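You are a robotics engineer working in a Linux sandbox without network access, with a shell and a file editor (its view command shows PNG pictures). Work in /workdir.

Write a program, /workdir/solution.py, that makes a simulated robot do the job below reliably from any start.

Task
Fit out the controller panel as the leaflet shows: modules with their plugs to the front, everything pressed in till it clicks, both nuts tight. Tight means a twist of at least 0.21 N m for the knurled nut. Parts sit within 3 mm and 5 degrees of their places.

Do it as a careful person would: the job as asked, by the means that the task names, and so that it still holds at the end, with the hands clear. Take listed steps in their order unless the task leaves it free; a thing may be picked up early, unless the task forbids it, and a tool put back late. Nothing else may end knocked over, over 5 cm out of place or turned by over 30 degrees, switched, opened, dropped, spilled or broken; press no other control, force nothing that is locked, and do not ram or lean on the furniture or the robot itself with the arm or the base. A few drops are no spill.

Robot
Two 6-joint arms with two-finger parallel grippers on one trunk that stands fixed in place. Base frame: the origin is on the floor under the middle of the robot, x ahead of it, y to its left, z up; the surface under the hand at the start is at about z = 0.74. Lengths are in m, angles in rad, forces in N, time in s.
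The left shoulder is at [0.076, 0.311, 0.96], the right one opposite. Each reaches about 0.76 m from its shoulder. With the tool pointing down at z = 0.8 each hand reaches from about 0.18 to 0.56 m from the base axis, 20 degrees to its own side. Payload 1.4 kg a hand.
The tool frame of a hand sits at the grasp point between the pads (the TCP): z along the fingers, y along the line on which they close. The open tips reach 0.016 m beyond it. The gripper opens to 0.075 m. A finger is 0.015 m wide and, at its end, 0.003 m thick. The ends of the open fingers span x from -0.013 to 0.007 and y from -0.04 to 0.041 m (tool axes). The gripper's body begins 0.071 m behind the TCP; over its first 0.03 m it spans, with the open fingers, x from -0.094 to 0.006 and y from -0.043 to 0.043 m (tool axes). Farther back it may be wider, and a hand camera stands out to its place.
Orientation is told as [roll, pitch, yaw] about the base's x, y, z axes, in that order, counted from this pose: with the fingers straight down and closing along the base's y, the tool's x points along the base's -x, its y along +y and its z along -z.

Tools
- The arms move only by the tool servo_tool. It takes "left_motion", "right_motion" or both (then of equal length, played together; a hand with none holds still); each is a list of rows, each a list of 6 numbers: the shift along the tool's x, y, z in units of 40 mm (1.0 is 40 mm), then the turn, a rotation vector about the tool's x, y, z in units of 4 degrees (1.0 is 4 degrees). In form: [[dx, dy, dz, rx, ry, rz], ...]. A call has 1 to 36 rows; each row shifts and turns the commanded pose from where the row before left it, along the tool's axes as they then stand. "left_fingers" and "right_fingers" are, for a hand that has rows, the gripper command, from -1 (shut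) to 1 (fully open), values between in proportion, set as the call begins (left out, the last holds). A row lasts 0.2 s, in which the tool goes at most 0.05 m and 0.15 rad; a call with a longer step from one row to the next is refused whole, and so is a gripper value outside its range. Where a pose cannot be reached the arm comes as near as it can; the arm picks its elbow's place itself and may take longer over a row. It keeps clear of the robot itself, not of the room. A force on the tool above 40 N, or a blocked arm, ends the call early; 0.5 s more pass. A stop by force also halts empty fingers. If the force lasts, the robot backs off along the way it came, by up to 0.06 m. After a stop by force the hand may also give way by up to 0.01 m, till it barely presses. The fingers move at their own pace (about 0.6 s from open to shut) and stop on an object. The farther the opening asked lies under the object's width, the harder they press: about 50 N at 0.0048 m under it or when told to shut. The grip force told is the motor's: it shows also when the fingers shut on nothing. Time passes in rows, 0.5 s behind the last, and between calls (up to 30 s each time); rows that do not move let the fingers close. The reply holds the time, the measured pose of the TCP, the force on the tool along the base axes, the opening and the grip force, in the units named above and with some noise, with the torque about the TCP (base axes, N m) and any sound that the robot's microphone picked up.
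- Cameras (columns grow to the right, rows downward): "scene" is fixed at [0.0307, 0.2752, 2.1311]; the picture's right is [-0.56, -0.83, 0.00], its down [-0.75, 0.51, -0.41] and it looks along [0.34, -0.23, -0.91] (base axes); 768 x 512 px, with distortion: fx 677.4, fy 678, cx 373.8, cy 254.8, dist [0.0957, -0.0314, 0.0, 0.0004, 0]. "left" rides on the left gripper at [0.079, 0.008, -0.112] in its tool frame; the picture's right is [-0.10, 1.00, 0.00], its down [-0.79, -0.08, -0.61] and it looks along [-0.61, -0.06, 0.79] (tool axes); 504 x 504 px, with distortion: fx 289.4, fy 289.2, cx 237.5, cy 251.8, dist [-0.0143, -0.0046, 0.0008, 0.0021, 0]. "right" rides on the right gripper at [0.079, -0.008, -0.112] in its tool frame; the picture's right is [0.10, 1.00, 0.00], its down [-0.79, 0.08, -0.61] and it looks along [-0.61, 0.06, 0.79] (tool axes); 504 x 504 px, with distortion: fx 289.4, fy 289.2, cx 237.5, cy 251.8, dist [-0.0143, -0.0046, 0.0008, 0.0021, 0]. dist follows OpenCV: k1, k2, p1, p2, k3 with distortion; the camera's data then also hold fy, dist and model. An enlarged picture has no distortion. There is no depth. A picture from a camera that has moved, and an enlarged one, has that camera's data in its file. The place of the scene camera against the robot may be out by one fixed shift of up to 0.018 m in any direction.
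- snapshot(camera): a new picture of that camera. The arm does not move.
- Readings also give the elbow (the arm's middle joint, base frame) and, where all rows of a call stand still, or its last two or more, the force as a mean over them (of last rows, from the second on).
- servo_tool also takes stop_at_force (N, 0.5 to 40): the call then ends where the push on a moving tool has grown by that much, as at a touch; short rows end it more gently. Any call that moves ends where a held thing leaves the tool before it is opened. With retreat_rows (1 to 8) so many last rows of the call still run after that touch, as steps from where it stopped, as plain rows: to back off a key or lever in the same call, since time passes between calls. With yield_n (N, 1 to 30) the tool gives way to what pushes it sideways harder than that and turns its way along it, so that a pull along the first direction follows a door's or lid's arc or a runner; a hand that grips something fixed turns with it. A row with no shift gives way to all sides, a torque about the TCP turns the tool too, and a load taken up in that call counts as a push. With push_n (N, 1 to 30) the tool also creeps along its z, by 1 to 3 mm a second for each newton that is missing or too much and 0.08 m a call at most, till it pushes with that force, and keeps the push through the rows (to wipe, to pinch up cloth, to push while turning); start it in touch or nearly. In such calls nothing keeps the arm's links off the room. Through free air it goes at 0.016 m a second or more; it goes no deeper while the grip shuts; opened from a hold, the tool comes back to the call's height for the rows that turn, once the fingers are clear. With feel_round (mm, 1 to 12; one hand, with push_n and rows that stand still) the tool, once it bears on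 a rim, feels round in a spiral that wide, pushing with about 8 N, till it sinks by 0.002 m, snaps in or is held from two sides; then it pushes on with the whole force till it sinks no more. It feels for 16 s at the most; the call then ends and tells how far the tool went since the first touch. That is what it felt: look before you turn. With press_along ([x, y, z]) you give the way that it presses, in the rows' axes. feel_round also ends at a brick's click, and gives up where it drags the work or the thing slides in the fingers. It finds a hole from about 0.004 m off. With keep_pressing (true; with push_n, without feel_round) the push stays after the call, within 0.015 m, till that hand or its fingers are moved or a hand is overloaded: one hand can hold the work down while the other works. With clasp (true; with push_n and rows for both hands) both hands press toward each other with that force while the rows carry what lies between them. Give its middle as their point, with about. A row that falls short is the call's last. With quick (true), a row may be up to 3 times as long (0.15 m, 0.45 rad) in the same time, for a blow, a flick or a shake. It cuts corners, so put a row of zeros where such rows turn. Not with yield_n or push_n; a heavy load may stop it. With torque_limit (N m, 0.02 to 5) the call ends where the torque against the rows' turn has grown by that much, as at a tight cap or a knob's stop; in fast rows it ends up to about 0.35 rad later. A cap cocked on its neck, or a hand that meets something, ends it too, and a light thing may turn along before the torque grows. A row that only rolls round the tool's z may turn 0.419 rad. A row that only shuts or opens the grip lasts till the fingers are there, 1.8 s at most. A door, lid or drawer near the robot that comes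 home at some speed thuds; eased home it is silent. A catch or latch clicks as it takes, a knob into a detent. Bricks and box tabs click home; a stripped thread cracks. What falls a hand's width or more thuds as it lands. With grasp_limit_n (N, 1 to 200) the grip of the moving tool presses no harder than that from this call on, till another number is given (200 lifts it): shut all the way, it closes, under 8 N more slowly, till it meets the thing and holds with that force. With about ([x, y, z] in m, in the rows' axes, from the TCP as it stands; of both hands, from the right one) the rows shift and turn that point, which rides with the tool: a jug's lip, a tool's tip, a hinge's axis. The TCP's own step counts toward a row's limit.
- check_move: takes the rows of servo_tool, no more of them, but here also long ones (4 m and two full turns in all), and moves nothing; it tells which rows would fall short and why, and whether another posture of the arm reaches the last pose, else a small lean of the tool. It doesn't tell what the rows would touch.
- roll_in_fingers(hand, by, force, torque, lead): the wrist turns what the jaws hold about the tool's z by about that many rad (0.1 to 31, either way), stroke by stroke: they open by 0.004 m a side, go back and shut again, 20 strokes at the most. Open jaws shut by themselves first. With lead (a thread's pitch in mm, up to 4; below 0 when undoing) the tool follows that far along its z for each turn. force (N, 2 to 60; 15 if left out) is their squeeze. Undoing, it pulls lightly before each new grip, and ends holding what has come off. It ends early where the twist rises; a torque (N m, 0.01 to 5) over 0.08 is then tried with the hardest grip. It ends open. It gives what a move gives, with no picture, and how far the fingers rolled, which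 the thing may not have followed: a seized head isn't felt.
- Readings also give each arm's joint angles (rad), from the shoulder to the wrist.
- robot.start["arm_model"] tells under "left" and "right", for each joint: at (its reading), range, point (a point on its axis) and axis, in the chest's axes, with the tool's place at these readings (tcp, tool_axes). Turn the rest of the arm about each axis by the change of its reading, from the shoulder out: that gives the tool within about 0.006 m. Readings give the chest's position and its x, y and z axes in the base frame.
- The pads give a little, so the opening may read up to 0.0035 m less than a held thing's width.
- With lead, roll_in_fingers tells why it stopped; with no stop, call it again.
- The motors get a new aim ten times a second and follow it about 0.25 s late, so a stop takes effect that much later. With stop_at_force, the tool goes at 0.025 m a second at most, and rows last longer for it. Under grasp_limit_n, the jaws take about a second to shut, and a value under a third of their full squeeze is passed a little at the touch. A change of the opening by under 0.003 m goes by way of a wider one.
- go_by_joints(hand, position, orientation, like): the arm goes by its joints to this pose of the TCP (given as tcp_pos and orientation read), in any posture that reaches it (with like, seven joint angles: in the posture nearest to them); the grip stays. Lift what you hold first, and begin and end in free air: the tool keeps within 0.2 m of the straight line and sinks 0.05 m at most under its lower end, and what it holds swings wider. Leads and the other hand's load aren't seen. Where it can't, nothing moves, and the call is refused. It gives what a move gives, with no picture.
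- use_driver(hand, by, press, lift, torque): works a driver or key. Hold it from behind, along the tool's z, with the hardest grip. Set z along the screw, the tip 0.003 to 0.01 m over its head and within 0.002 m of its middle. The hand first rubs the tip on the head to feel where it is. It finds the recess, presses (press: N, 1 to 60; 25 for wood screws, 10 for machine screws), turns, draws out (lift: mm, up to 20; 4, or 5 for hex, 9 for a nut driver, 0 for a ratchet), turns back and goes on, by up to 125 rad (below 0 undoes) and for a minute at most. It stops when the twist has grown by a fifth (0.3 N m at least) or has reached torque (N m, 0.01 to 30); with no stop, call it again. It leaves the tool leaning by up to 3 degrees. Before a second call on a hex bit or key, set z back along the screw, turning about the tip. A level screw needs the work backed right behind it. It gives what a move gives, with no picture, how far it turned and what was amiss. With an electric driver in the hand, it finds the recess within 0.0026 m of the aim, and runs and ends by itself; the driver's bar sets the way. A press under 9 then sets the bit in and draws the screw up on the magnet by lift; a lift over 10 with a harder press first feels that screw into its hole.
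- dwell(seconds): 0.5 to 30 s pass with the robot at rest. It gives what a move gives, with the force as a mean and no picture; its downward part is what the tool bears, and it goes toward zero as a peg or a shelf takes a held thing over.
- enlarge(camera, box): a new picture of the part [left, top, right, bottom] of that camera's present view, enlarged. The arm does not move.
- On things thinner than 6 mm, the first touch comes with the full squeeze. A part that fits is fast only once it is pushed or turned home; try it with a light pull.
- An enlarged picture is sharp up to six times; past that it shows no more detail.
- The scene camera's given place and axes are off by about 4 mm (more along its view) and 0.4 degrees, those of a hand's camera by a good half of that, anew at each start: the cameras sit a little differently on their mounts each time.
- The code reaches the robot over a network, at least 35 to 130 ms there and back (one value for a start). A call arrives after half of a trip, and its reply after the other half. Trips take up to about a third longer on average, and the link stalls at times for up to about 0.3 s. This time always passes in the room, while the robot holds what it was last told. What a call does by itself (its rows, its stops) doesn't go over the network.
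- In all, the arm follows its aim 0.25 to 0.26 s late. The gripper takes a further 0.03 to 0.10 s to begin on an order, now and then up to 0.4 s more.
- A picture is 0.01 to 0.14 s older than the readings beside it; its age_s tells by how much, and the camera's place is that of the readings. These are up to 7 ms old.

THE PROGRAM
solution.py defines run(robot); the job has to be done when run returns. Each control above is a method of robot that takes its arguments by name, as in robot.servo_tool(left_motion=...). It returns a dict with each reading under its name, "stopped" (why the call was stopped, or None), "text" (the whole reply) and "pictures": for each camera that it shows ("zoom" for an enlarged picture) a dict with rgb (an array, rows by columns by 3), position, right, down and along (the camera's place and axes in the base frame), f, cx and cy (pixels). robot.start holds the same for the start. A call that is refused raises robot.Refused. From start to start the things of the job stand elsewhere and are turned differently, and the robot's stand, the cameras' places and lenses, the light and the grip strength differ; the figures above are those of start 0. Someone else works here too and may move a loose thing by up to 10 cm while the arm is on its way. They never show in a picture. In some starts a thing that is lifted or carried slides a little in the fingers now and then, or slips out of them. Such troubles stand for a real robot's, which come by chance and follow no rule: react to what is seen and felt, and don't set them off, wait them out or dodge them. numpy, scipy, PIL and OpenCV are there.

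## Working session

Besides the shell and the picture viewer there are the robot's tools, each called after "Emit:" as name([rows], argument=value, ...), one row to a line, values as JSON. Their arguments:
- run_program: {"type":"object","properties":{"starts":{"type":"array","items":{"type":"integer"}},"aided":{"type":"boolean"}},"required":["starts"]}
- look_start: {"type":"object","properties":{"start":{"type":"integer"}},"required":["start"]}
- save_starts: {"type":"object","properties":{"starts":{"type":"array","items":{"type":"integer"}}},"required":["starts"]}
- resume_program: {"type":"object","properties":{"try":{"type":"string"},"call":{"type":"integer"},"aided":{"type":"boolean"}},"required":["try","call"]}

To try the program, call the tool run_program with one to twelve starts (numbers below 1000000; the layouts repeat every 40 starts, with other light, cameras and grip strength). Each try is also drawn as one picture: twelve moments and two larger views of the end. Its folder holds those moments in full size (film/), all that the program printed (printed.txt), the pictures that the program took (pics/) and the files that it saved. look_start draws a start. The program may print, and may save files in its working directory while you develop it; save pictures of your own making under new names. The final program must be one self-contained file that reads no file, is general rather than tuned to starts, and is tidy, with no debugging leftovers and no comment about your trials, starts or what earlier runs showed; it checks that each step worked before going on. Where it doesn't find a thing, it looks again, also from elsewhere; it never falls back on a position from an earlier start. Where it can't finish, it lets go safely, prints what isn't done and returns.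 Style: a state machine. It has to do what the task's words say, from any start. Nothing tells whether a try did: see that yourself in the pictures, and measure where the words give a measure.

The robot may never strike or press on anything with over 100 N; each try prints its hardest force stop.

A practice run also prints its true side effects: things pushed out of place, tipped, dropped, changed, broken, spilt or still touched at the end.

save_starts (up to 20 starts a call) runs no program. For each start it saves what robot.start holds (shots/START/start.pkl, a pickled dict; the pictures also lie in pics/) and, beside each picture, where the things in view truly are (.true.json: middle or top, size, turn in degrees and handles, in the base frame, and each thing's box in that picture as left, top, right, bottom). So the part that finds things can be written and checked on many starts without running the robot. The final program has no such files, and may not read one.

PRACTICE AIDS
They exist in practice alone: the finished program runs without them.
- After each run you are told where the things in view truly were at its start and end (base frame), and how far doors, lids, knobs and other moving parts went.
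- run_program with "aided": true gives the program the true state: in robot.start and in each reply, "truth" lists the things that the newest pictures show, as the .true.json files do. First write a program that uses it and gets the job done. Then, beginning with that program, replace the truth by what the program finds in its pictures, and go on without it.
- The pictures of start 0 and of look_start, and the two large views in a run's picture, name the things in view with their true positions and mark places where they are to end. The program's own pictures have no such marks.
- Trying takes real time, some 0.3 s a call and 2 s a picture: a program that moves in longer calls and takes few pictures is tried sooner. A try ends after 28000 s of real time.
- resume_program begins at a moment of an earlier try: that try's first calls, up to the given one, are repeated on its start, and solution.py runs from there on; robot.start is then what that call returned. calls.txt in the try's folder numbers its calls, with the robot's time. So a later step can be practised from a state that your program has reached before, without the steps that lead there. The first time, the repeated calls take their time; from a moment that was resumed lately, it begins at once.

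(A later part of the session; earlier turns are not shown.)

```bash
cd /workdir; cat src/e_hand.py; cat src/d_arm.py
```

```text
# ---------------------------------------------------------------- the hands

CLEAR_Z = TABLE_Z + 0.105
SEEN = 0.55


class Trouble(Exception):
    """A move was cut short, or the load was lost."""


class Hand(Arm):
    """An arm with its gripper and its camera, among the things on the table."""

    def __init__(self, robot, side, things):
        super().__init__(robot, side)
        self.things = things
        self.way = 1 if side == "left" else -1
        self.lens = Picture(robot.start["pictures"][side])
        self.mount = inv(self.chain.pose(self.q)) @ self.lens.pose
        self.load = self.hold = None
        self.parked = False

    # ------------------------------------------------------------ seeing

    def picture(self, points=None, margin=22):
        """A picture from the hand's camera: the whole view, or enlarged around the points."""
        if points is None:
            return Picture(self.robot.snapshot(camera=self.side)["pictures"][self.side], self.pose @ self.mount)
        self.lens.pose = self.pose @ self.mount
        pixels = self.lens.project(points)
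        low, high = pixels.min(0) - margin, pixels.max(0) + margin
        side = np.clip((high - low).max(), 110, self.lens.size.min())
        corner = np.clip((low + high - side) / 2, 0, self.lens.size - side)
        reply = self.robot.enlarge(camera=self.side, box=[int(v) for v in np.r_[corner, corner + side]])
        return Picture(reply["pictures"]["zoom"], self.pose @ self.mount, np.sqrt(self.lens.size.min() / side))

    def close_up(self, part, *poses):
        return self.picture(np.vstack([apply(pose, part.shape.corners) for pose in poses]), 40)

    def calibrate(self):
        """Finds how the camera truly sits on the hand from its view of the fingers."""
        doubt = doubt_of(2.5, 0.25)
        for opening in (FULL_OPENING, 30):
            self.grip(opening)
            edges = finger_edges(self.opening * MM)
            picture = self.picture(apply(self.pose, edges.table[:, :3]), 10)
            picture.pose = self.mount
            fit = find_pose([picture], edges, np.eye(4), doubt, picture.eye, good=1)
            if fit.score > SEEN:
                self.mount, doubt = inv(fit.pose) @ self.mount, fit.doubt + doubt_of(0.2, 0.02)

    def in_front(self, thing):
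        """What may hide a part of the thing from the camera."""
        pose = self.pose
        others = [(gripper_shape(round(self.opening), False), pose, 0.6 * MM)]
        for other in self.things:
            if other is self.load and other is not thing:
                others.append((other.shape, pose @ self.hold, 0.8 * MM))
            elif other is not thing and other.pose is not None:
                others.append((other.shape, other.pose, min(3 * MM, np.sqrt(other.doubt[0, 0])) - 0.2 * MM))
        return others

    def find(self, thing, picture, guess, doubt, point):
        picture.pose = self.pose @ self.mount
        return find_pose([picture], thing.shape, guess, doubt, point, self.in_front(thing))

    def sight(self, thing, picture, point=None):
        """Looks for a thing near its known pose and learns from it where the thing and the hand are."""
        point = thing.pose[:3, 3] if point is None else point
        doubt = self.doubt_at(point) + thing.doubt
        fit = self.find(thing, picture, thing.pose, doubt, point)
        if fit.score < SEEN and not thing.loose:
            fit = self.find(thing, picture, thing.pose, 6 * doubt, point)
        if fit.score < SEEN:
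            return False
        miss = np.r_[apply(fit.pose @ inv(thing.pose), point) - point, gap(thing.pose, fit.pose)[3:]]
        surprise = miss @ np.linalg.solve(doubt + fit.doubt, miss) / 25
        if surprise > 1 and thing.loose:
            thing.doubt = thing.doubt + np.outer(miss, miss)
        elif surprise > 1:
            self.doubt = self.doubt * min(surprise, 4)
        self.correct(thing, fit, point)
        return True

    def sight_load(self, picture, slide, twist):
        """Finds how the load lies in the fingers, where it may have slid by so many mm and degrees.
        Where the opening is no wider than the load, its sides lie flat on the pads."""
        body = self.load.shape.solids[0][2]
        axis = self.hold[:3, np.abs(self.hold[1, :3]).argmax()]
        flat = nudged(self.hold, np.r_[0, 0, 0, turn_between(axis * np.sign(axis[1]), np.eye(3)[1])], np.zeros(3))
        sides = apply(flat, body)[:, 1]
        pose = self.pose
        if self.opening < np.ptp(sides) / MM + 0.3:
            hold, doubt = frame((0, -sides.mean(), 0)) @ flat, doubt_of((slide, 0.6, slide), (0.7, twist, 0.7), pose[:3, :3])
        else:
            hold, doubt = self.hold, doubt_of((slide, 1.5, slide), 2 * twist, pose[:3, :3])
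        fit = self.find(self.load, picture, pose @ hold, doubt, pose[:3, 3])
        if fit.score > SEEN:
            self.hold = inv(pose) @ fit.pose
        return fit.score > SEEN

    def load_in_place(self):
        """Where the load is against the panel, from one close picture; None if the picture doesn't show it."""
        part, panel = self.load, self.load.panel
        picture = self.close_up(part, self.pose @ self.hold, part.goal)
        fit = self.find(panel, picture, panel.pose, doubt_of(2, 0.6), part.goal[:3, 3])
        if fit.score > SEEN and (self.sight_load(picture, 1, 1) or self.sight_load(picture, 5, 8)):
            return panel.pose @ inv(fit.pose) @ self.pose @ self.hold
        return None

    # ------------------------------------------------------------ moving

    def send(self, aims, opening=None, still=0, **options):
        self.parked = False
        super().send(aims, opening, still, **options)
        if self.load and ("left the tool" in (self.reply["stopped"] or "") or self.opening < 4):
            raise Trouble("the part slipped out of the fingers")

    def grip(self, opening, **options):
        self.send(self.aim, opening, still=1, **options)

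    def move(self, poses, speed=1.0, opening=None, still=0):
        """Goes through free air along the poses."""
        self.glide(poses, speed, opening, still)
        if "left the tool" in (self.reply["stopped"] or ""):
            self.glide(poses, speed, opening, still)
        if self.reply["stopped"]:
            raise Trouble(self.reply["stopped"])

    def lift(self, height, speed=0.4):
        self.move([raised(self.pose, height * MM)], speed)

    def aloft(self, pose):
        """The pose, raised as far as needed for the gripper and its load to pass over all parts."""
        lowest = apply(pose, gripper_shape(round(self.opening)).corners)[:, 2].min()
        if self.load:
            lowest = min(lowest, apply(pose @ self.hold, self.load.shape.corners)[:, 2].min())
        return raised(pose, max(0.0, CLEAR_Z - lowest))

    def travel(self, goal, opening=None, still=2):
        """Goes up, across and down to the goal."""
        first, last = self.aloft(self.pose), self.aloft(goal)
        ends = self.solve(np.array([first, last]))
        across = [self.aloft(self.pose_at(q, self.sense)) for q in np.linspace(*ends, 7)[1:-1]]
        self.move([first] + across + [last, goal], opening=opening, still=still)

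    def park(self):
        if not self.parked:
            self.travel(frame((0.2, 0.42 * self.way, 0.9)) @ leaning(0.9 * self.way, -10 * DEG), still=0)
            self.parked = True

    def look_at(self, point):
        """Goes to where the camera looks down on a point of the table; gives its picture."""
        outward = point[:2] - self.chain.points[0, :2]
        poses = np.array([frame((*(point[:2] - back * unit(outward)), height))
                          @ leaning(np.arctan2(outward[1], outward[0]), np.arctan2(back + 0.05, 0.33) - 32 * DEG)
                          for back, height in ((0.04, 0.92), (0.12, 0.92), (0.2, 0.91), (0.28, 0.9), (0.36, 0.89))])
        self.travel(poses[np.argmax(np.minimum(self.slack(poses), 0.15))], FULL_OPENING, still=3)
        return self.picture()

    def relax(self):
        """Takes the push off, so that nothing jumps when the fingers open."""
        rest = self.q + self.lag[:, 0]
        self.send([(self.aim + rest) / 2, rest])

    def release(self, margin):
        self.load = None
        self.grip(self.opening + margin)


class Descent:
    """A short way straight down onto a pose of the tool. It is run again and again in the same manner,
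    so that the joints' friction errs alike each time and the miss that was seen can be taken out."""

    def __init__(self, hand, goal, point):
        self.hand, self.goal, self.point = hand, goal, point
        self.path = hand.solve(np.array([raised(goal, height * MM) for height in (14, 10, 6, 2, -2)]))
        self.jacobian = hand.chain.jacobian(self.path[-1], point)
        travel = self.path[-1] - self.path[0]
        leftward = self.jacobian[:2].T @ [np.sin(self.path[-1, 0]), np.cos(self.path[-1, 0])]
        way = np.sign(np.where(np.abs(travel) > 6e-3, travel, leftward + travel))
        rest, width = hand.lag.T
        self.lead = rest + width * way
        self.swing = way * (2 * width + np.where(np.abs(travel) > 6e-3, 0, 8e-3))
        self.runs = 0

    def pushing(self, force, torque=(0, 0, 0), sunk=0.0):
        """The aim at which the tool, sunk so many mm, pushes with this force."""
        return (self.path[-1] + self.lead + (self.path[-1] - self.path[-2]) * sunk / 4
                + self.hand.bend(self.path[-1], force, self.point, torque))

    @property
    def hardest(self):
        return self.hand.hardest(self.path[-1], self.point)

    def run(self, force=3.0):
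        hand, top = self.hand, self.path[0] + self.lead
        rising = [hand.q + hand.lag[:, 0], (hand.q + self.path[0]) / 2 + self.lead - 0.7 * self.swing]
        self.hand.send(rising[self.runs == 0:] + [top - self.swing, top - self.swing, top - self.swing / 3]
                       + list(self.path + self.lead) + [self.pushing(-share * force * UP) for share in (0.5, 1)])
        self.runs += 1

    def take_out(self, miss):
        self.lead = self.lead - np.linalg.solve(self.jacobian, miss * (1, 1, 0, 1, 1, 1)) * (1 if self.runs < 2 else 0.7)

    def press(self, force, sunk, steer=(0, 0), wiggle=0.0, twist=0.0):
        """Pushes down with a growing force, steering and wiggling sideways by so many newtons."""
        aims = []
        for i, share in enumerate(np.linspace(0, 1, 10 if wiggle else 5)):
            sideways = np.multiply(steer, 1 - share) + wiggle * (share < 1) * np.array([np.cos(1.3 * i), np.sin(1.3 * i)])
            down = min(force, 4 + (force - 4) * share * (1.6 if wiggle else 1))
            aims.append(self.pushing((*sideways, -down), UP * twist * np.sin(0.9 * i) * (share < 1), sunk * share))
        self.hand.send(aims)


class Strokes:
    """Turns a nut by swinging the leaning gripper clockwise about its stud, over the widest free arc."""

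    OPENING = 48

    def __init__(self, hands, nut, terrain):
        self.axis = nut.goal[:3, 3]
        arcs = []
        for hand, lean in itertools.product(hands, range(15, 46, 5)):
            tool = leaning(0, lean * DEG)
            x, _, z = apply(tool, PAD).T
            grip = shift(-x[np.abs(z - z.min() - 7) < 5].mean(), 0, 3.5 - z.min()) @ tool
            poses = np.array([nut.goal @ yawed(heading * DEG) @ grip for heading in np.arange(120, -121, -7.5)])
            free = np.isfinite(strain(hand, poses, self.OPENING, terrain)) & (hand.slack(raised(poses, 9 * MM)) > 0.14)
            runs = ndimage.label(free)[0]
            arc = poses[free & (runs == np.bincount(runs[free], minlength=1).argmax())]
            spare = max(0, len(arc) - 21) // 2
            arcs.append((len(arc) - 2 * spare - lean / 4, hand, arc[spare:len(arc) - spare]))
        _, self.hand, self.arc = max(arcs, key=lambda entry: entry[0])
        self.lead = np.zeros(6)

    def start(self, height):
        return raised(self.arc[0], height * MM)

    def turn(self, height, squeeze=12):
        """One stroke on the nut at so many mm over its seat."""
        hand = self.hand
        postures = hand.solve(raised(self.arc[1:], height * MM))
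        aims = hand.aims_for(postures) + [hand.bend(q, -1.5 * UP, self.axis) for q in postures]
        hand.send([hand.aim, *aims], 0, grasp_limit_n=squeeze, torque_limit=0.3)
        self.note("stroke", postures)

    def go_back(self, height):
        """Opens the fingers and swings them back to the start of the arc."""
        hand = self.hand
        done = 1 + int(np.argmin([np.linalg.norm(gap(pose, hand.pose)[3:]) for pose in self.arc]))
        back = [*raised(self.arc[:done][::-1], (height + 3) * MM), self.start(height + 1.5), self.start(height)]
        postures = hand.solve(np.array(back))
        aims = hand.aims_for(postures) + np.linspace(0, 1, len(back))[:, None] * self.lead
        hand.send([hand.aim, *aims], self.OPENING, grasp_limit_n=200)
        self.lead += 0.6 * np.clip(postures[-1] - hand.q, -0.01, 0.01)

    def note(self, *what):
        pass

    def tighten(self, height):
        hand = self.hand
        hand.grip(0)
        for torque in _TORQUES:
            for _ in range(12):
                before = hand.pose
                hand.send([hand.q + hand.lag[:, 0] + hand.bend(hand.q, (0, 0, 0), self.axis, -torque * UP)] * 2)
                self.note("tighten", torque)
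                if gap(before, hand.pose)[5] > -0.25 * DEG or hand.reply.get("heard"):
                    break
            if hand.reply.get("heard") or gap(self.arc[-1], hand.pose)[5] < 0:
                break
        hand.relax()
        hand.grip(self.OPENING)


# ---------------------------------------------------------------- the arms

JOINTS = [0, 1, 3, 4, 5, 6]
STIFFNESS = np.array([80.0, 80.0, 80.0, 10.0, 10.0, 10.0])
FULL_OPENING = 75.0


class Chain:
    """The kinematics of one arm, for one posture or for many at a time."""

    def __init__(self, model, chest):
        self.zero = np.array(model["at"])[JOINTS]
        self.low, self.high = np.array(model["range"])[JOINTS].T
        self.points = apply(chest, np.array(model["point"])[JOINTS])
        self.axes = unit(np.array(model["axis"])[JOINTS] @ chest[:3, :3].T)
        self.tool = chest @ frame(model["tcp"], Rotation.from_matrix(np.transpose(model["tool_axes"])).as_matrix())
        self.centre = self.points[5] + self.axes[5] * ((self.points[4] - self.points[5]) @ self.axes[5])
        self.straight = self.zero[2] - angle_about(self.axes[1], *np.diff(self.points[1:4], axis=0))
        self.twists = np.zeros((6, 4, 4))
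        self.twists[:, :3, :3] = np.cross(np.eye(3), self.axes[:, None, :])
        self.twists[:, :3, 3] = np.cross(self.points, self.axes)

    def forward(self, q):
        """The tool's pose, a point on each joint's axis, and these axes."""
        angles = (q - self.zero)[..., None, None]
        steps = np.eye(4) + np.sin(angles) * self.twists + (1 - np.cos(angles)) * (self.twists @ self.twists)
        T = np.broadcast_to(np.eye(4), steps.shape[:-3] + (4, 4))
        points, axes = [], []
        for i in range(6):
            points.append(T[..., :3, :3] @ self.points[i] + T[..., :3, 3])
            axes.append(T[..., :3, :3] @ self.axes[i])
            T = T @ steps[..., i, :, :]
        return T @ self.tool, np.stack(points, -2), np.stack(axes, -2)

    def pose(self, q):
        return self.forward(q)[0]

    def jacobian(self, q, point):
        _, points, axes = self.forward(q)
        return np.c_[np.cross(axes, point - points), axes].T

    def inverse(self, goals):
        """The postures with the elbow up that reach the goals, or that stretch toward them."""
        base, shoulder, elbow, wrist = self.points[:4]
        upright, across, _, _, hinge, spindle = self.axes
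        moved = goals @ inv(self.tool)
        R = moved[..., :3, :3]
        centre = R @ self.centre + moved[..., :3, 3] - base
        swing = angle_about(upright, self.centre - base, centre)
        pointing = turned_about(upright, -swing, R @ spindle)
        side = np.sign(np.cross(hinge, spindle) @ across)
        nod = side * (np.arcsin(np.clip(pointing @ across, -1, 1)) - np.arcsin(spindle @ across))
        pitch = angle_about(across, turned_about(hinge, nod, spindle), pointing)
        level = (turned_about(upright, swing, across)[..., None, :] @ R)[..., 0, :]
        roll = angle_about(spindle, level, turned_about(hinge, -nod, across))
        reach = (turned_about(upright, -swing, centre) + base - shoulder
                 - turned_about(across, pitch, self.centre - wrist))
        upper, lower = elbow - shoulder, wrist - elbow
        cosine = (((reach * reach).sum(-1) - upper @ upper - lower @ lower)
                  / (2 * np.linalg.norm(upper) * np.linalg.norm(lower)))
        fold = np.arccos(np.clip(cosine, -1, 1)) - angle_about(across, upper, lower)
        lift = angle_about(across, upper + turned_about(across, fold, lower), reach)
        middle = (self.low + self.high) / 2
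        return middle + wrapped(self.zero + np.stack([swing, lift, fold, pitch - lift - fold, nod, roll], -1) - middle)

    def slack(self, q):
        """How far (rad) a posture is from the joints' ends and from a straight elbow."""
        return np.minimum(np.minimum(q - self.low, self.high - q).min(-1), (q[..., 2] - self.straight - 0.2) / 2)

    def levers(self, q):
        """How hard the arm's weight bears on each joint, in rough measure."""
        _, points, axes = self.forward(q)
        masses = np.stack([points[..., 2, :], points[..., 3, :], self.pose(q)[..., :3, 3]], -2)
        weights = np.array([[0, 0, 0], [1, 1.6, 0.5], [0, 1.6, 0.5], [0, 0, 2], [0, 0, 2], [0, 0, 2]])
        arms = masses[..., None, :, :] - points[..., :, None, :]
        return (np.cross(axes[..., :, None, :], arms)[..., 2] * weights).sum(-1)


class Arm:
    """Drives one arm through its soft, sticky joints and tracks how far it truly lies from its readings."""

    def __init__(self, robot, side):
        self.robot, self.side = robot, side
        start = robot.start
        self.chain = Chain(start["arm_model"][side], frame(start["chest position"]))
        self.q = self.chain.zero
        self.sense = np.zeros(6)
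        self.sounds = []
        self.take(start)
        self.aim = self.q.copy()
        # For each joint: how far it rests from its aim, and how far it trails that aim when it moves.
        self.lag = np.c_[np.zeros(6), [5, 14, 10, 9, 7, 6]] * 1e-3
        self.lag_doubt = np.array([np.diag([8e-3, 0.4 * width]) ** 2 for width in self.lag[:, 1]])
        # The errors of the readings: each joint's offset, play and sag, then a shift of the whole arm.
        self.errors = np.zeros(21)
        self.doubt = np.diag(np.r_[[20, 25, 25, 50, 50, 50], [4, 1.5, 1.5, 2, 3, 3], [0, 15, 15, 30, 20, 0],
                                   [12, 12, 4]] * 1e-3) ** 2

    def take(self, reply):
        """Notes the readings of a reply."""
        self.reply = reply
        self.sounds.append(str(reply.get("heard")))
        turned = Rotation.from_euler("xyz", self.reading("orientation")).as_matrix()
        q = self.chain.inverse(frame(self.reading("tcp_pos"), turned @ TOOL_DOWN))
        self.sense = np.clip(self.sense + (q - self.q) / 2.5e-3, -1, 1)
        self.q = q

    def reading(self, name):
        return np.array(self.reply[f"{self.side}_{name}"], float)

    def heard(self, sound):
        return any(sound in sounds for sounds in self.sounds)

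    @property
    def opening(self):
        return float(self.reading("opening")) / MM

    def offsets(self, q, sense):
        offset, play, sag = self.errors[:18].reshape(3, 6)
        return offset + play * sense + sag * self.chain.levers(q)

    def pose_at(self, q, sense):
        return frame(self.errors[18:]) @ self.chain.pose(q + self.offsets(q, sense))

    @property
    def pose(self):
        """Where the tool truly is."""
        return self.pose_at(self.q, self.sense)

    def solve(self, goals, sense=0.0):
        """The readings at which the tool would truly be at the goals, or as near as the joints allow."""
        true = self.chain.inverse(frame(-self.errors[18:]) @ goals)
        true[..., 2] = np.maximum(true[..., 2], self.chain.straight + 0.15)
        q = true - self.offsets(true - self.offsets(true, sense), sense)
        return np.clip(q, self.chain.low + 0.02, self.chain.high - 0.02)

    def slack(self, goals):
        """How easily the tool gets to the goals; below 0 where it doesn't."""
        return self.chain.slack(self.chain.inverse(frame(-self.errors[18:]) @ goals))

    def sensitivity(self, point):
        """How the errors move what the hand carries at this point."""
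        jacobian = self.chain.jacobian(self.q + self.offsets(self.q, self.sense), point - self.errors[18:])
        return np.hstack([jacobian, jacobian * self.sense, jacobian * self.chain.levers(self.q), np.eye(6, 3)])

    def doubt_at(self, point):
        slopes = self.sensitivity(point)
        return slopes @ self.doubt @ slopes.T

    def correct(self, thing, fit, point):
        """Shares the gap between where a thing was expected and where it was seen between arm and thing."""
        seen = inv(self.pose) @ fit.pose
        own = apply(inv(thing.pose), point)
        slopes = self.sensitivity(point)
        before = slopes @ self.doubt @ slopes.T + thing.doubt
        gain = self.doubt @ slopes.T @ np.linalg.inv(before)
        left = thing.doubt @ np.linalg.inv(before)
        miss = np.r_[apply(fit.pose, own) - point, gap(thing.pose, fit.pose)[3:]]
        thing.pose = nudged(thing.pose, left @ miss, point) if thing.loose else thing.pose
        for _ in range(3):
            now = self.pose @ seen
            self.errors -= gain @ np.r_[apply(now, own) - apply(thing.pose, own), gap(thing.pose, now)[3:]]
        self.doubt = self.doubt - gain @ (before - fit.doubt) @ gain.T
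        if thing.loose:
            thing.pose = self.pose @ seen
            thing.doubt = thing.doubt - left @ (before - fit.doubt) @ left.T

    def bend(self, q, force, point, torque=(0, 0, 0)):
        """How far the aim must lie beyond a posture for the tool to push with this force at a point."""
        return self.chain.jacobian(q, point).T @ np.r_[force, torque] / STIFFNESS

    def hardest(self, q, point):
        """The hardest push down at a point that the arm gives without counting as blocked."""
        step = gap(self.chain.pose(q), self.chain.pose(q + self.bend(q, -15 * UP, point)))
        return 15 * min(0.107 / np.linalg.norm(step[:3]), 17.3 * DEG / np.linalg.norm(step[3:]), 1.3)

    def aims_for(self, postures):
        """Aims that lead the joints through the postures, each ahead by its joint's friction."""
        rest, width = self.lag.T
        lead = np.clip((self.aim - self.q - rest) / width, -1, 1)
        aims, last = [], self.q
        for q in postures:
            lead = np.clip(lead + (q - last) / 3e-3, -1, 1)
            aims.append(q + rest + width * lead)
            last = q
        return np.array(aims)

    def send(self, aims, opening=None, still=0, **options):
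        """Plays the aims, one a row, in as few calls as may be."""
        rows, at = [], self.chain.pose(self.aim)
        for goal in self.chain.pose(np.reshape(aims, (-1, 6))):
            step = gap(at, goal)
            pieces = 1 + int(max(np.linalg.norm(step[:3]) / 0.048, np.linalg.norm(step[3:]) / 0.145))
            for piece in [between(at, goal, (i + 1) / pieces) for i in range(pieces)]:
                local = inv(at) @ piece
                rows.append(np.r_[local[:3, 3] / 0.04, turn_of(local[:3, :3]) / (4 * DEG)].tolist())
                at = piece
        rows += [[0.0] * 6] * still
        if opening is not None:
            options[f"{self.side}_fingers"] = float(np.clip(2 * opening / FULL_OPENING - 1, -1, 1))
        before = self.q
        for first in range(0, len(rows), 36):
            self.take(self.robot.servo_tool(**{f"{self.side}_motion": rows[first:first + 36]}, **options))
            if self.reply["stopped"]:
                break
        self.aim = self.q.copy() if self.reply["stopped"] else np.reshape(aims, (-1, 6))[-1]
        travel = np.abs(self.q - before).sum()
        self.doubt[:6, :6] += np.diag([1, 1, 1, 2, 2, 2]) ** 2 * (0.6e-3 ** 2 + 2e-3 ** 2 * travel)
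        self.doubt[18:, 18:] += np.eye(3) * (0.1e-3 ** 2 + 0.6e-3 ** 2 * travel)
        self.lag_doubt[:, 0, 0] += 0.5e-3 ** 2 + 4e-3 ** 2 * travel

    def glide(self, poses, speed=1.0, opening=None, still=0):
        """Moves through free air along the poses, easing in and out, and learns how the joints trail."""
        poses = [self.pose] + list(poses)
        fine = [self.pose]
        for a, b in zip(poses, poses[1:]):
            step = gap(a, b)
            pieces = 1 + int(max(np.linalg.norm(step[:3]) / 0.02, np.linalg.norm(step[3:]) / 0.1))
            fine += [between(a, b, (i + 1) / pieces) for i in range(pieces)]
        path = self.solve(np.array(fine), self.sense)
        heading = np.clip(self.sense + (path[-1] - path[max(-3, -len(path))]) / 2.5e-3, -1, 1)
        path += np.linspace(0, 1, len(path))[:, None] * (self.offsets(self.q, self.sense) - self.offsets(self.q, heading))
        steps = np.array([gap(a, b) for a, b in zip(fine, fine[1:])])
        effort = np.maximum(np.linalg.norm(steps[:, :3], axis=1) / 0.04, np.linalg.norm(steps[:, 3:], axis=1) / 0.12)
        marks = np.r_[0, np.cumsum(effort + 1e-9)]
        count = int(np.ceil(marks[-1] / speed + 2 * min(1.0, 4 * marks[-1]) + 0.5))
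        pace = np.minimum(np.minimum(np.arange(count) + 0.7, count - 0.6 - np.arange(count)), 2.0)
        at = np.cumsum(pace) / pace.sum() * marks[-1]
        postures = np.transpose([np.interp(at, marks, joint) for joint in path.T])
        tail = postures[-1] - np.vstack([self.q, postures])[max(-4, -count - 1)]
        self.send(self.aims_for(postures), opening, still)
        if not self.reply["stopped"]:
            self.learn_lag(tail)

    def learn_lag(self, tail):
        for joint in np.flatnonzero(np.abs(tail) > 6e-3):
            row = np.array([1.0, np.sign(tail[joint])])
            doubt = self.lag_doubt[joint]
            gain = doubt @ row / (row @ doubt @ row + 2.5e-3 ** 2)
            self.lag[joint] += gain * np.clip(self.aim[joint] - self.q[joint] - row @ self.lag[joint], -0.02, 0.02)
            self.lag[joint, 1] = max(self.lag[joint, 1], 2e-3)
            self.lag_doubt[joint] = doubt - np.outer(gain, row @ doubt)
```

```bash
cd /workdir; cat src/a_geo.py src/c_parts.py
```

```text
import collections
import dataclasses
import functools
import itertools

import cv2
import numpy as np
from scipy import ndimage
from scipy.spatial import ConvexHull
from scipy.spatial.transform import Rotation

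MM = 1e-3
DEG = np.pi / 180
TABLE_Z = 0.74
UP = np.array([0.0, 0.0, 1.0])
TOOL_DOWN = np.diag([-1.0, 1.0, -1.0])
HANDS = ("left", "right")


# ---------------------------------------------------------------- poses

def unit(v):
    v = np.asarray(v, float)
    return v / np.maximum(np.linalg.norm(v, axis=-1, keepdims=True), 1e-12)


def turn(rotvec):
    return cv2.Rodrigues(np.asarray(rotvec, float))[0]


def turn_of(R):
    return Rotation.from_matrix(R).as_rotvec()


def turned_about(axis, angle, v):
    angle = np.asarray(angle)[..., None]
    along = (v @ axis)[..., None] * axis
    return along + (v - along) * np.cos(angle) + np.cross(axis, v) * np.sin(angle)


def angle_about(axis, u, v):
    """The turn about the axis that takes u toward v."""
    return np.arctan2(np.cross(u, v) @ axis, (u * v).sum(-1) - (u @ axis) * (v @ axis))


def turn_between(u, v):
    axis = unit(np.cross(u, v))
    return axis * angle_about(axis, u, v)


def frame(p=(0, 0, 0), R=None):
    T = np.eye(4)
    T[:3, 3] = p
    if R is not None:
        T[:3, :3] = R
    return T


def shift(x=0.0, y=0.0, z=0.0):
    """A shift given in millimetres."""
    return frame(np.array([x, y, z]) * MM)


def yawed(angle):
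    return frame(R=turn(UP * angle))


def leaning(yaw, lean):
    """Tool turn with the closing line level and the tips leaning away from the camera."""
    return frame(R=turn(UP * yaw) @ turn([0, -lean, 0]) @ TOOL_DOWN)


def inv(T):
    return frame(-T[:3, :3].T @ T[:3, 3], T[:3, :3].T)


def apply(T, points):
    return np.asarray(points) @ T[:3, :3].T + T[:3, 3]


def nudged(T, step, pivot=None):
    """T shifted by step[:3] and turned by step[3:] about the pivot (outer axes)."""
    pivot = T[:3, 3] if pivot is None else pivot
    R = turn(step[3:])
    return frame(pivot + step[:3] + R @ (T[:3, 3] - pivot), R @ T[:3, :3])


def gap(T, goal):
    """The step that nudges T onto the goal."""
    return np.r_[goal[:3, 3] - T[:3, 3], turn_of(goal[:3, :3] @ T[:3, :3].T)]


def between(T, goal, share):
    return nudged(T, gap(T, goal) * share)


def raised(T, height):
    return frame(UP * height) @ T


def yaw_of(T):
    return np.arctan2(T[1, 0] - T[0, 1], T[0, 0] + T[1, 1])


def tilt_of(T):
    return np.arccos(np.clip(T[2, 2], -1, 1))


def upward_axis(T):
    axis = np.abs(T[2, :3]).argmax()
    return tuple(np.eye(3)[axis] * np.sign(T[2, axis]))


def wrapped(angle, period=2 * np.pi):
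    return (angle + period / 2) % period - period / 2


# ---------------------------------------------------------------- the things of the job (mm)

PAINT = {
    "grey": (115, 122, 128), "white": (215, 218, 218), "yellow": (200, 175, 40), "blue": (45, 90, 185),
    "red": (175, 50, 48), "orange": (220, 125, 45), "teal": (40, 150, 158), "green": (60, 155, 72),
    "black": (46, 47, 50), "socket": (75, 72, 72), "plate": (185, 180, 165), "steel": (155, 158, 155),
    "brass": (182, 143, 47), "mirror": (0, 0, 0),
}

# The panel's frame lies in the middle of its plate, on the table, with x pointing away from the robot.
BAYS = [(43.5, 62.0 - 31.0 * i, 16.0) for i in range(5)]
RELAY_SOCKETS = [(-46.6, 96.0 - 30.0 * i, 19.4) for i in range(4)]
FUSE_HOLDERS = [(-46.6, -72.0 - 26.0 * i, 21.4) for i in range(3)]
STUDS = [(-46.6, 128.0), (-46.6, -26.0)]
STUD_SHOULDER = 54.1
STUD_TOP = 78.0
THREAD_START = 7.0
BAR_HOLE = 77.0
MODULE_SOCKET = -12.6


def panel_shape():
    shape = Shape().box((7.4, 79.2), around(0, 83.8), (3, BAYS[0][2]), PAINT["black"])
    shape.box(around(1, 84), around(0, 154), (0, 3), PAINT["plate"], creases=False)
    for x, y, z in BAYS:
        shape.opening(rectangle(around(x, 23.1), around(y, 11.25)), z, PAINT["black"])
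    for x, y, z in RELAY_SOCKETS:
        shape.box(around(x, 22.9), around(y, 12.9), (3, z), PAINT["socket"])
        for side in (-1, 1):
            shape.opening(rectangle(around(x, 9.05), around(y + side * 6.5, 1.12)), z, PAINT["socket"])
    for x, y, z in FUSE_HOLDERS:
        shape.box(around(x, 19.8), around(y, 7.9), (3, z), PAINT["black"])
        for side in (-1, 1):
            shape.opening(rectangle(around(x + side * 7.95, 4.2), around(y, 0.92)), z, PAINT["black"])
    for side in (-1, 1):
        shape.box((21.1, 65.1), sorted((side * 101.0, side * 125.4)), (3, 29.5), PAINT["steel"])
        shape.box((21.1, 65.1), sorted((side * 125.4, side * 137.6)), (3, 29.5), PAINT["blue"])
    for x, y in STUDS:
        shape.prism(polygon(x, y, 7, 6), 3, STUD_SHOULDER, PAINT["steel"])
        shape.prism(polygon(x, y, 4, 16), STUD_SHOULDER, STUD_TOP, PAINT["steel"], smooth=True, creases=False)
    return shape


def module_shape(paint):
    shape = Shape().box(around(0, 28), around(0, 14), (10, 64), paint, radius=1.0)
    shape.box(around(0, 22), around(0, 11), (0, 10), PAINT["black"])
    return shape.opening(rectangle(around(MODULE_SOCKET, 9.6), around(0, 6.25)), 64, paint)


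def plug_shape(paint):
    shape = Shape().box(around(0, 12), around(0, 9), (6, 21.8), paint, radius=1.0)
    return shape.box(around(0, 8), around(0, 6), (0, 6), PAINT["black"])


def relay_shape(paint):
    shape = Shape().box(around(0, 14), around(0, 11), (8.6, 40), paint, radius=1.3)
    shape.box(around(0, 14), around(0, 11), (6, 8.6), PAINT["black"])
    for side in (-1, 1):
        shape.box(around(0, 8), around(side * 6.5, 0.8), (0, 6), None)
    return shape


def fuse_shape(paint):
    shape = Shape().box(around(0, 14.5), around(0, 4.5), (11, 32), paint, radius=1.1)
    for side in (-1, 1):
        shape.box(around(side * 7.9, 3.9), around(0, 0.8), (0, 11), None)
    return shape


def bar_shape(paint):
    shape = Shape().box(around(0, 91), around(0, 11), (0, 8), paint, radius=0.5)
    for side in (-1, 1):
        shape.opening(polygon(side * BAR_HOLE, 0, 4.6, 12), 8, paint)
    return shape


def nut_shape(paint):
    shape = Shape().prism(polygon(0, 0, 13.8, 24), 5.3, 15.7, paint, 0.8, smooth=True, flanks=PAINT["mirror"])
    shape.prism(polygon(0, 0, 8, 12), 0, 5.3, None)
    return shape.opening(polygon(0, 0, 4.2, 12), 15.7, paint)


def rack_shape(length, height):
    shape = Shape().box(around(0, 20), around(0, length / 2), (0, height), PAINT["black"])
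    for side in (-1, 1):
        shape.box(around(0, 7), sorted((side * length / 2, side * (length / 2 + 11))), (0, 3), PAINT["black"])
    return shape


def rest_shape():
    shape = Shape().box(around(0, 6), around(0, 41), (0, 3), PAINT["black"])
    for side in (-1, 1):
        shape.box(around(0, 20), around(side * 45, 4), (0, 10), PAINT["black"])
    return shape


@dataclasses.dataclass(frozen=True)
class Kind:
    """A sort of part. Its frame lies under its middle."""

    name: str
    make: object
    height: float
    foot: float  # how far it reaches into its socket
    touch: float  # how far above its seat it first meets the panel
    period: float  # the turn after which it looks the same
    depths: tuple  # how far under its top the fingertips may go
    skews: tuple = (0,)  # by how many degrees the fingers may come down askew and turn it as they shut


MODULE = Kind("module", module_shape, 64, 10, 10, 2 * np.pi, (20, 17, 14), (0, -20, 20))
PLUG = Kind("plug", plug_shape, 22, 6, 6, np.pi, (13.5, 11))
RELAY = Kind("relay", relay_shape, 40, 5.6, 6, np.pi, (20, 17, 14, 11))
FUSE = Kind("fuse", fuse_shape, 32, 11, 11, np.pi, (17, 14, 7.5))
BAR = Kind("bar", bar_shape, 8, 0, STUD_TOP - STUD_SHOULDER, np.pi, (13, 10, 6.5), (0, -15, 15, -30, 30, -45, 45))
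NUT = Kind("nut", nut_shape, 15.7, 0, STUD_TOP - STUD_SHOULDER - BAR.height, 0, (12.5, 10))


class Thing:
    """Something on the table, with its pose and the doubt about that pose as far as they are known."""

    def __init__(self, name, shape, loose=False):
        self.name, self.shape, self.loose = name, shape, loose
        self.pose = self.doubt = None

    def lies(self, pose, doubt=None):
        self.pose, self.doubt = pose, doubt
        return self


class Part(Thing):
    """A part to be fitted, with its seat in the panel's frame."""

    def __init__(self, kind, colour, panel, x, y, rim, yaw=0.0):
        super().__init__(f"{colour} {kind.name}", kind.make(PAINT[colour]), True)
        self.kind, self.colour, self.panel = kind, colour, panel
        self.seat = shift(x, y, rim - kind.foot) @ yawed(yaw)

    @property
    def goal(self):
        return self.panel.pose @ self.seat

    @property
    def footing(self):
        """Its pose as it would be if it lay level."""
        up = self.pose[:3, :3] @ upward_axis(self.pose)
        middle = apply(self.pose, self.shape.solids[0][2].mean(0))
        level = nudged(self.pose, np.r_[0, 0, 0, turn_between(up, UP)], middle)
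        low = [apply(pose, self.shape.corners)[:, 2].min() for pose in (self.pose, level)]
        return raised(level, max(low[0], TABLE_Z) - low[1])

    def off_seat(self, pose):
        """The step from the seat, turned as near to the pose as the part's symmetry lets it be, to that pose."""
        yaw = yaw_of(inv(self.goal) @ pose)
        return gap(self.goal @ yawed(yaw - (wrapped(yaw, self.kind.period) if self.kind.period else 0)), pose)


def parts_list(panel):
    """The parts in the leaflet's order."""
    colours = ("grey", "white", "yellow", "blue", "red")
    modules = [Part(MODULE, colour, panel, *bay) for colour, bay in zip(colours, BAYS)]
    plugs = [Part(PLUG, colour, panel, x + MODULE_SOCKET, y, z - MODULE.foot + MODULE.height)
             for colour, (x, y, z) in zip(colours, BAYS)]
    relays = [Part(RELAY, colour, panel, *socket)
              for colour, socket in zip(("orange", "teal", "teal", "orange"), RELAY_SOCKETS)]
    fuses = [Part(FUSE, colour, panel, *holder) for colour, holder in zip(("yellow", "green", "red"), FUSE_HOLDERS)]
    bar = Part(BAR, "steel", panel, *np.mean(STUDS, 0), STUD_SHOULDER, np.pi / 2)
    nuts = [Part(NUT, "brass", panel, *stud, STUD_SHOULDER + BAR.height) for stud in STUDS]
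    return modules + plugs + relays + fuses + [bar] + nuts


# ---------------------------------------------------------------- the gripper (mm, in the tool's frame)

FINGER_TIP = np.array([7.0, 0.0, 16.0])
PAD = np.array([(x, 0, z) for x in np.arange(-23, 7.1, 1.5) for z in np.arange(-14, 16.1, 1.5)
                if x > max(-15 + 0.91 * (z - 3.7), -15 + 0.6 * (z - 3.7))])


@functools.lru_cache(maxsize=None)
def gripper_shape(opening, camera=True):
    """The gripper, with or without its camera, at an opening in whole millimetres."""
    shape = Shape()
    knee = [(7.2, 0, -11.3), (7.2, 7.5, -11.3), (-24, 0, -11.3), (-24, 7.5, -11.3)]
    tip = [(7, 0, 16), (7, 2.9, 16), (-3.8, 0, 16), (-3.8, 2.9, 16), (-15, 0, 3.7), (-15, 5, 3.7)]
    root = [(7.2, 0, -66), (7.2, 26, -66), (7.2, 26, -55), (-42, 0, -40), (-75, 0, -66), (-75, 26, -66)]
    for side, piece in itertools.product((-1, 1), (tip + knee, knee + root)):
        shape.hull([(x, side * (y + opening / 2), z) for x, y, z in piece])
    shape.box((-94, 8), around(0, 45), (-101, -64), None)
    shape.box((-80, -8), around(0, 36), (-190, -101), None)
    if not camera:
        return shape
    shape.box((-8, 70), around(0, 12), (-135, -105), None)
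    cube = np.array(list(itertools.product((-14, 14), (-22, 22), (-26, 2))))
    return shape.hull(cube @ turn([0, -37.6 * DEG, 0]).T + (79, 0, -112))


def finger_edges(opening):
    """Those edges of the two fingers that the hand's camera sees."""
    shape = Shape()
    outline = np.array([(-41.6, 0, -40), (-14.9, 0, 3.7), (-3.75, 0, 15.8), (7, 0, 16), (7, 2.84, 16),
                        (7.2, 7.5, -11.3), (7.2, 25.7, -55)]) * MM
    for side in (-1, 1):
        line = (outline + (0, opening / 2, 0)) * (1, side, 1)
        for i, ends in enumerate(zip(line, line[1:])):
            face = (0, -side, 0) if i < 3 else (1, 0, 0)
            shape.edge(*ends[::-side], face, face, PAINT["black"], 0, True)
    return shape
```

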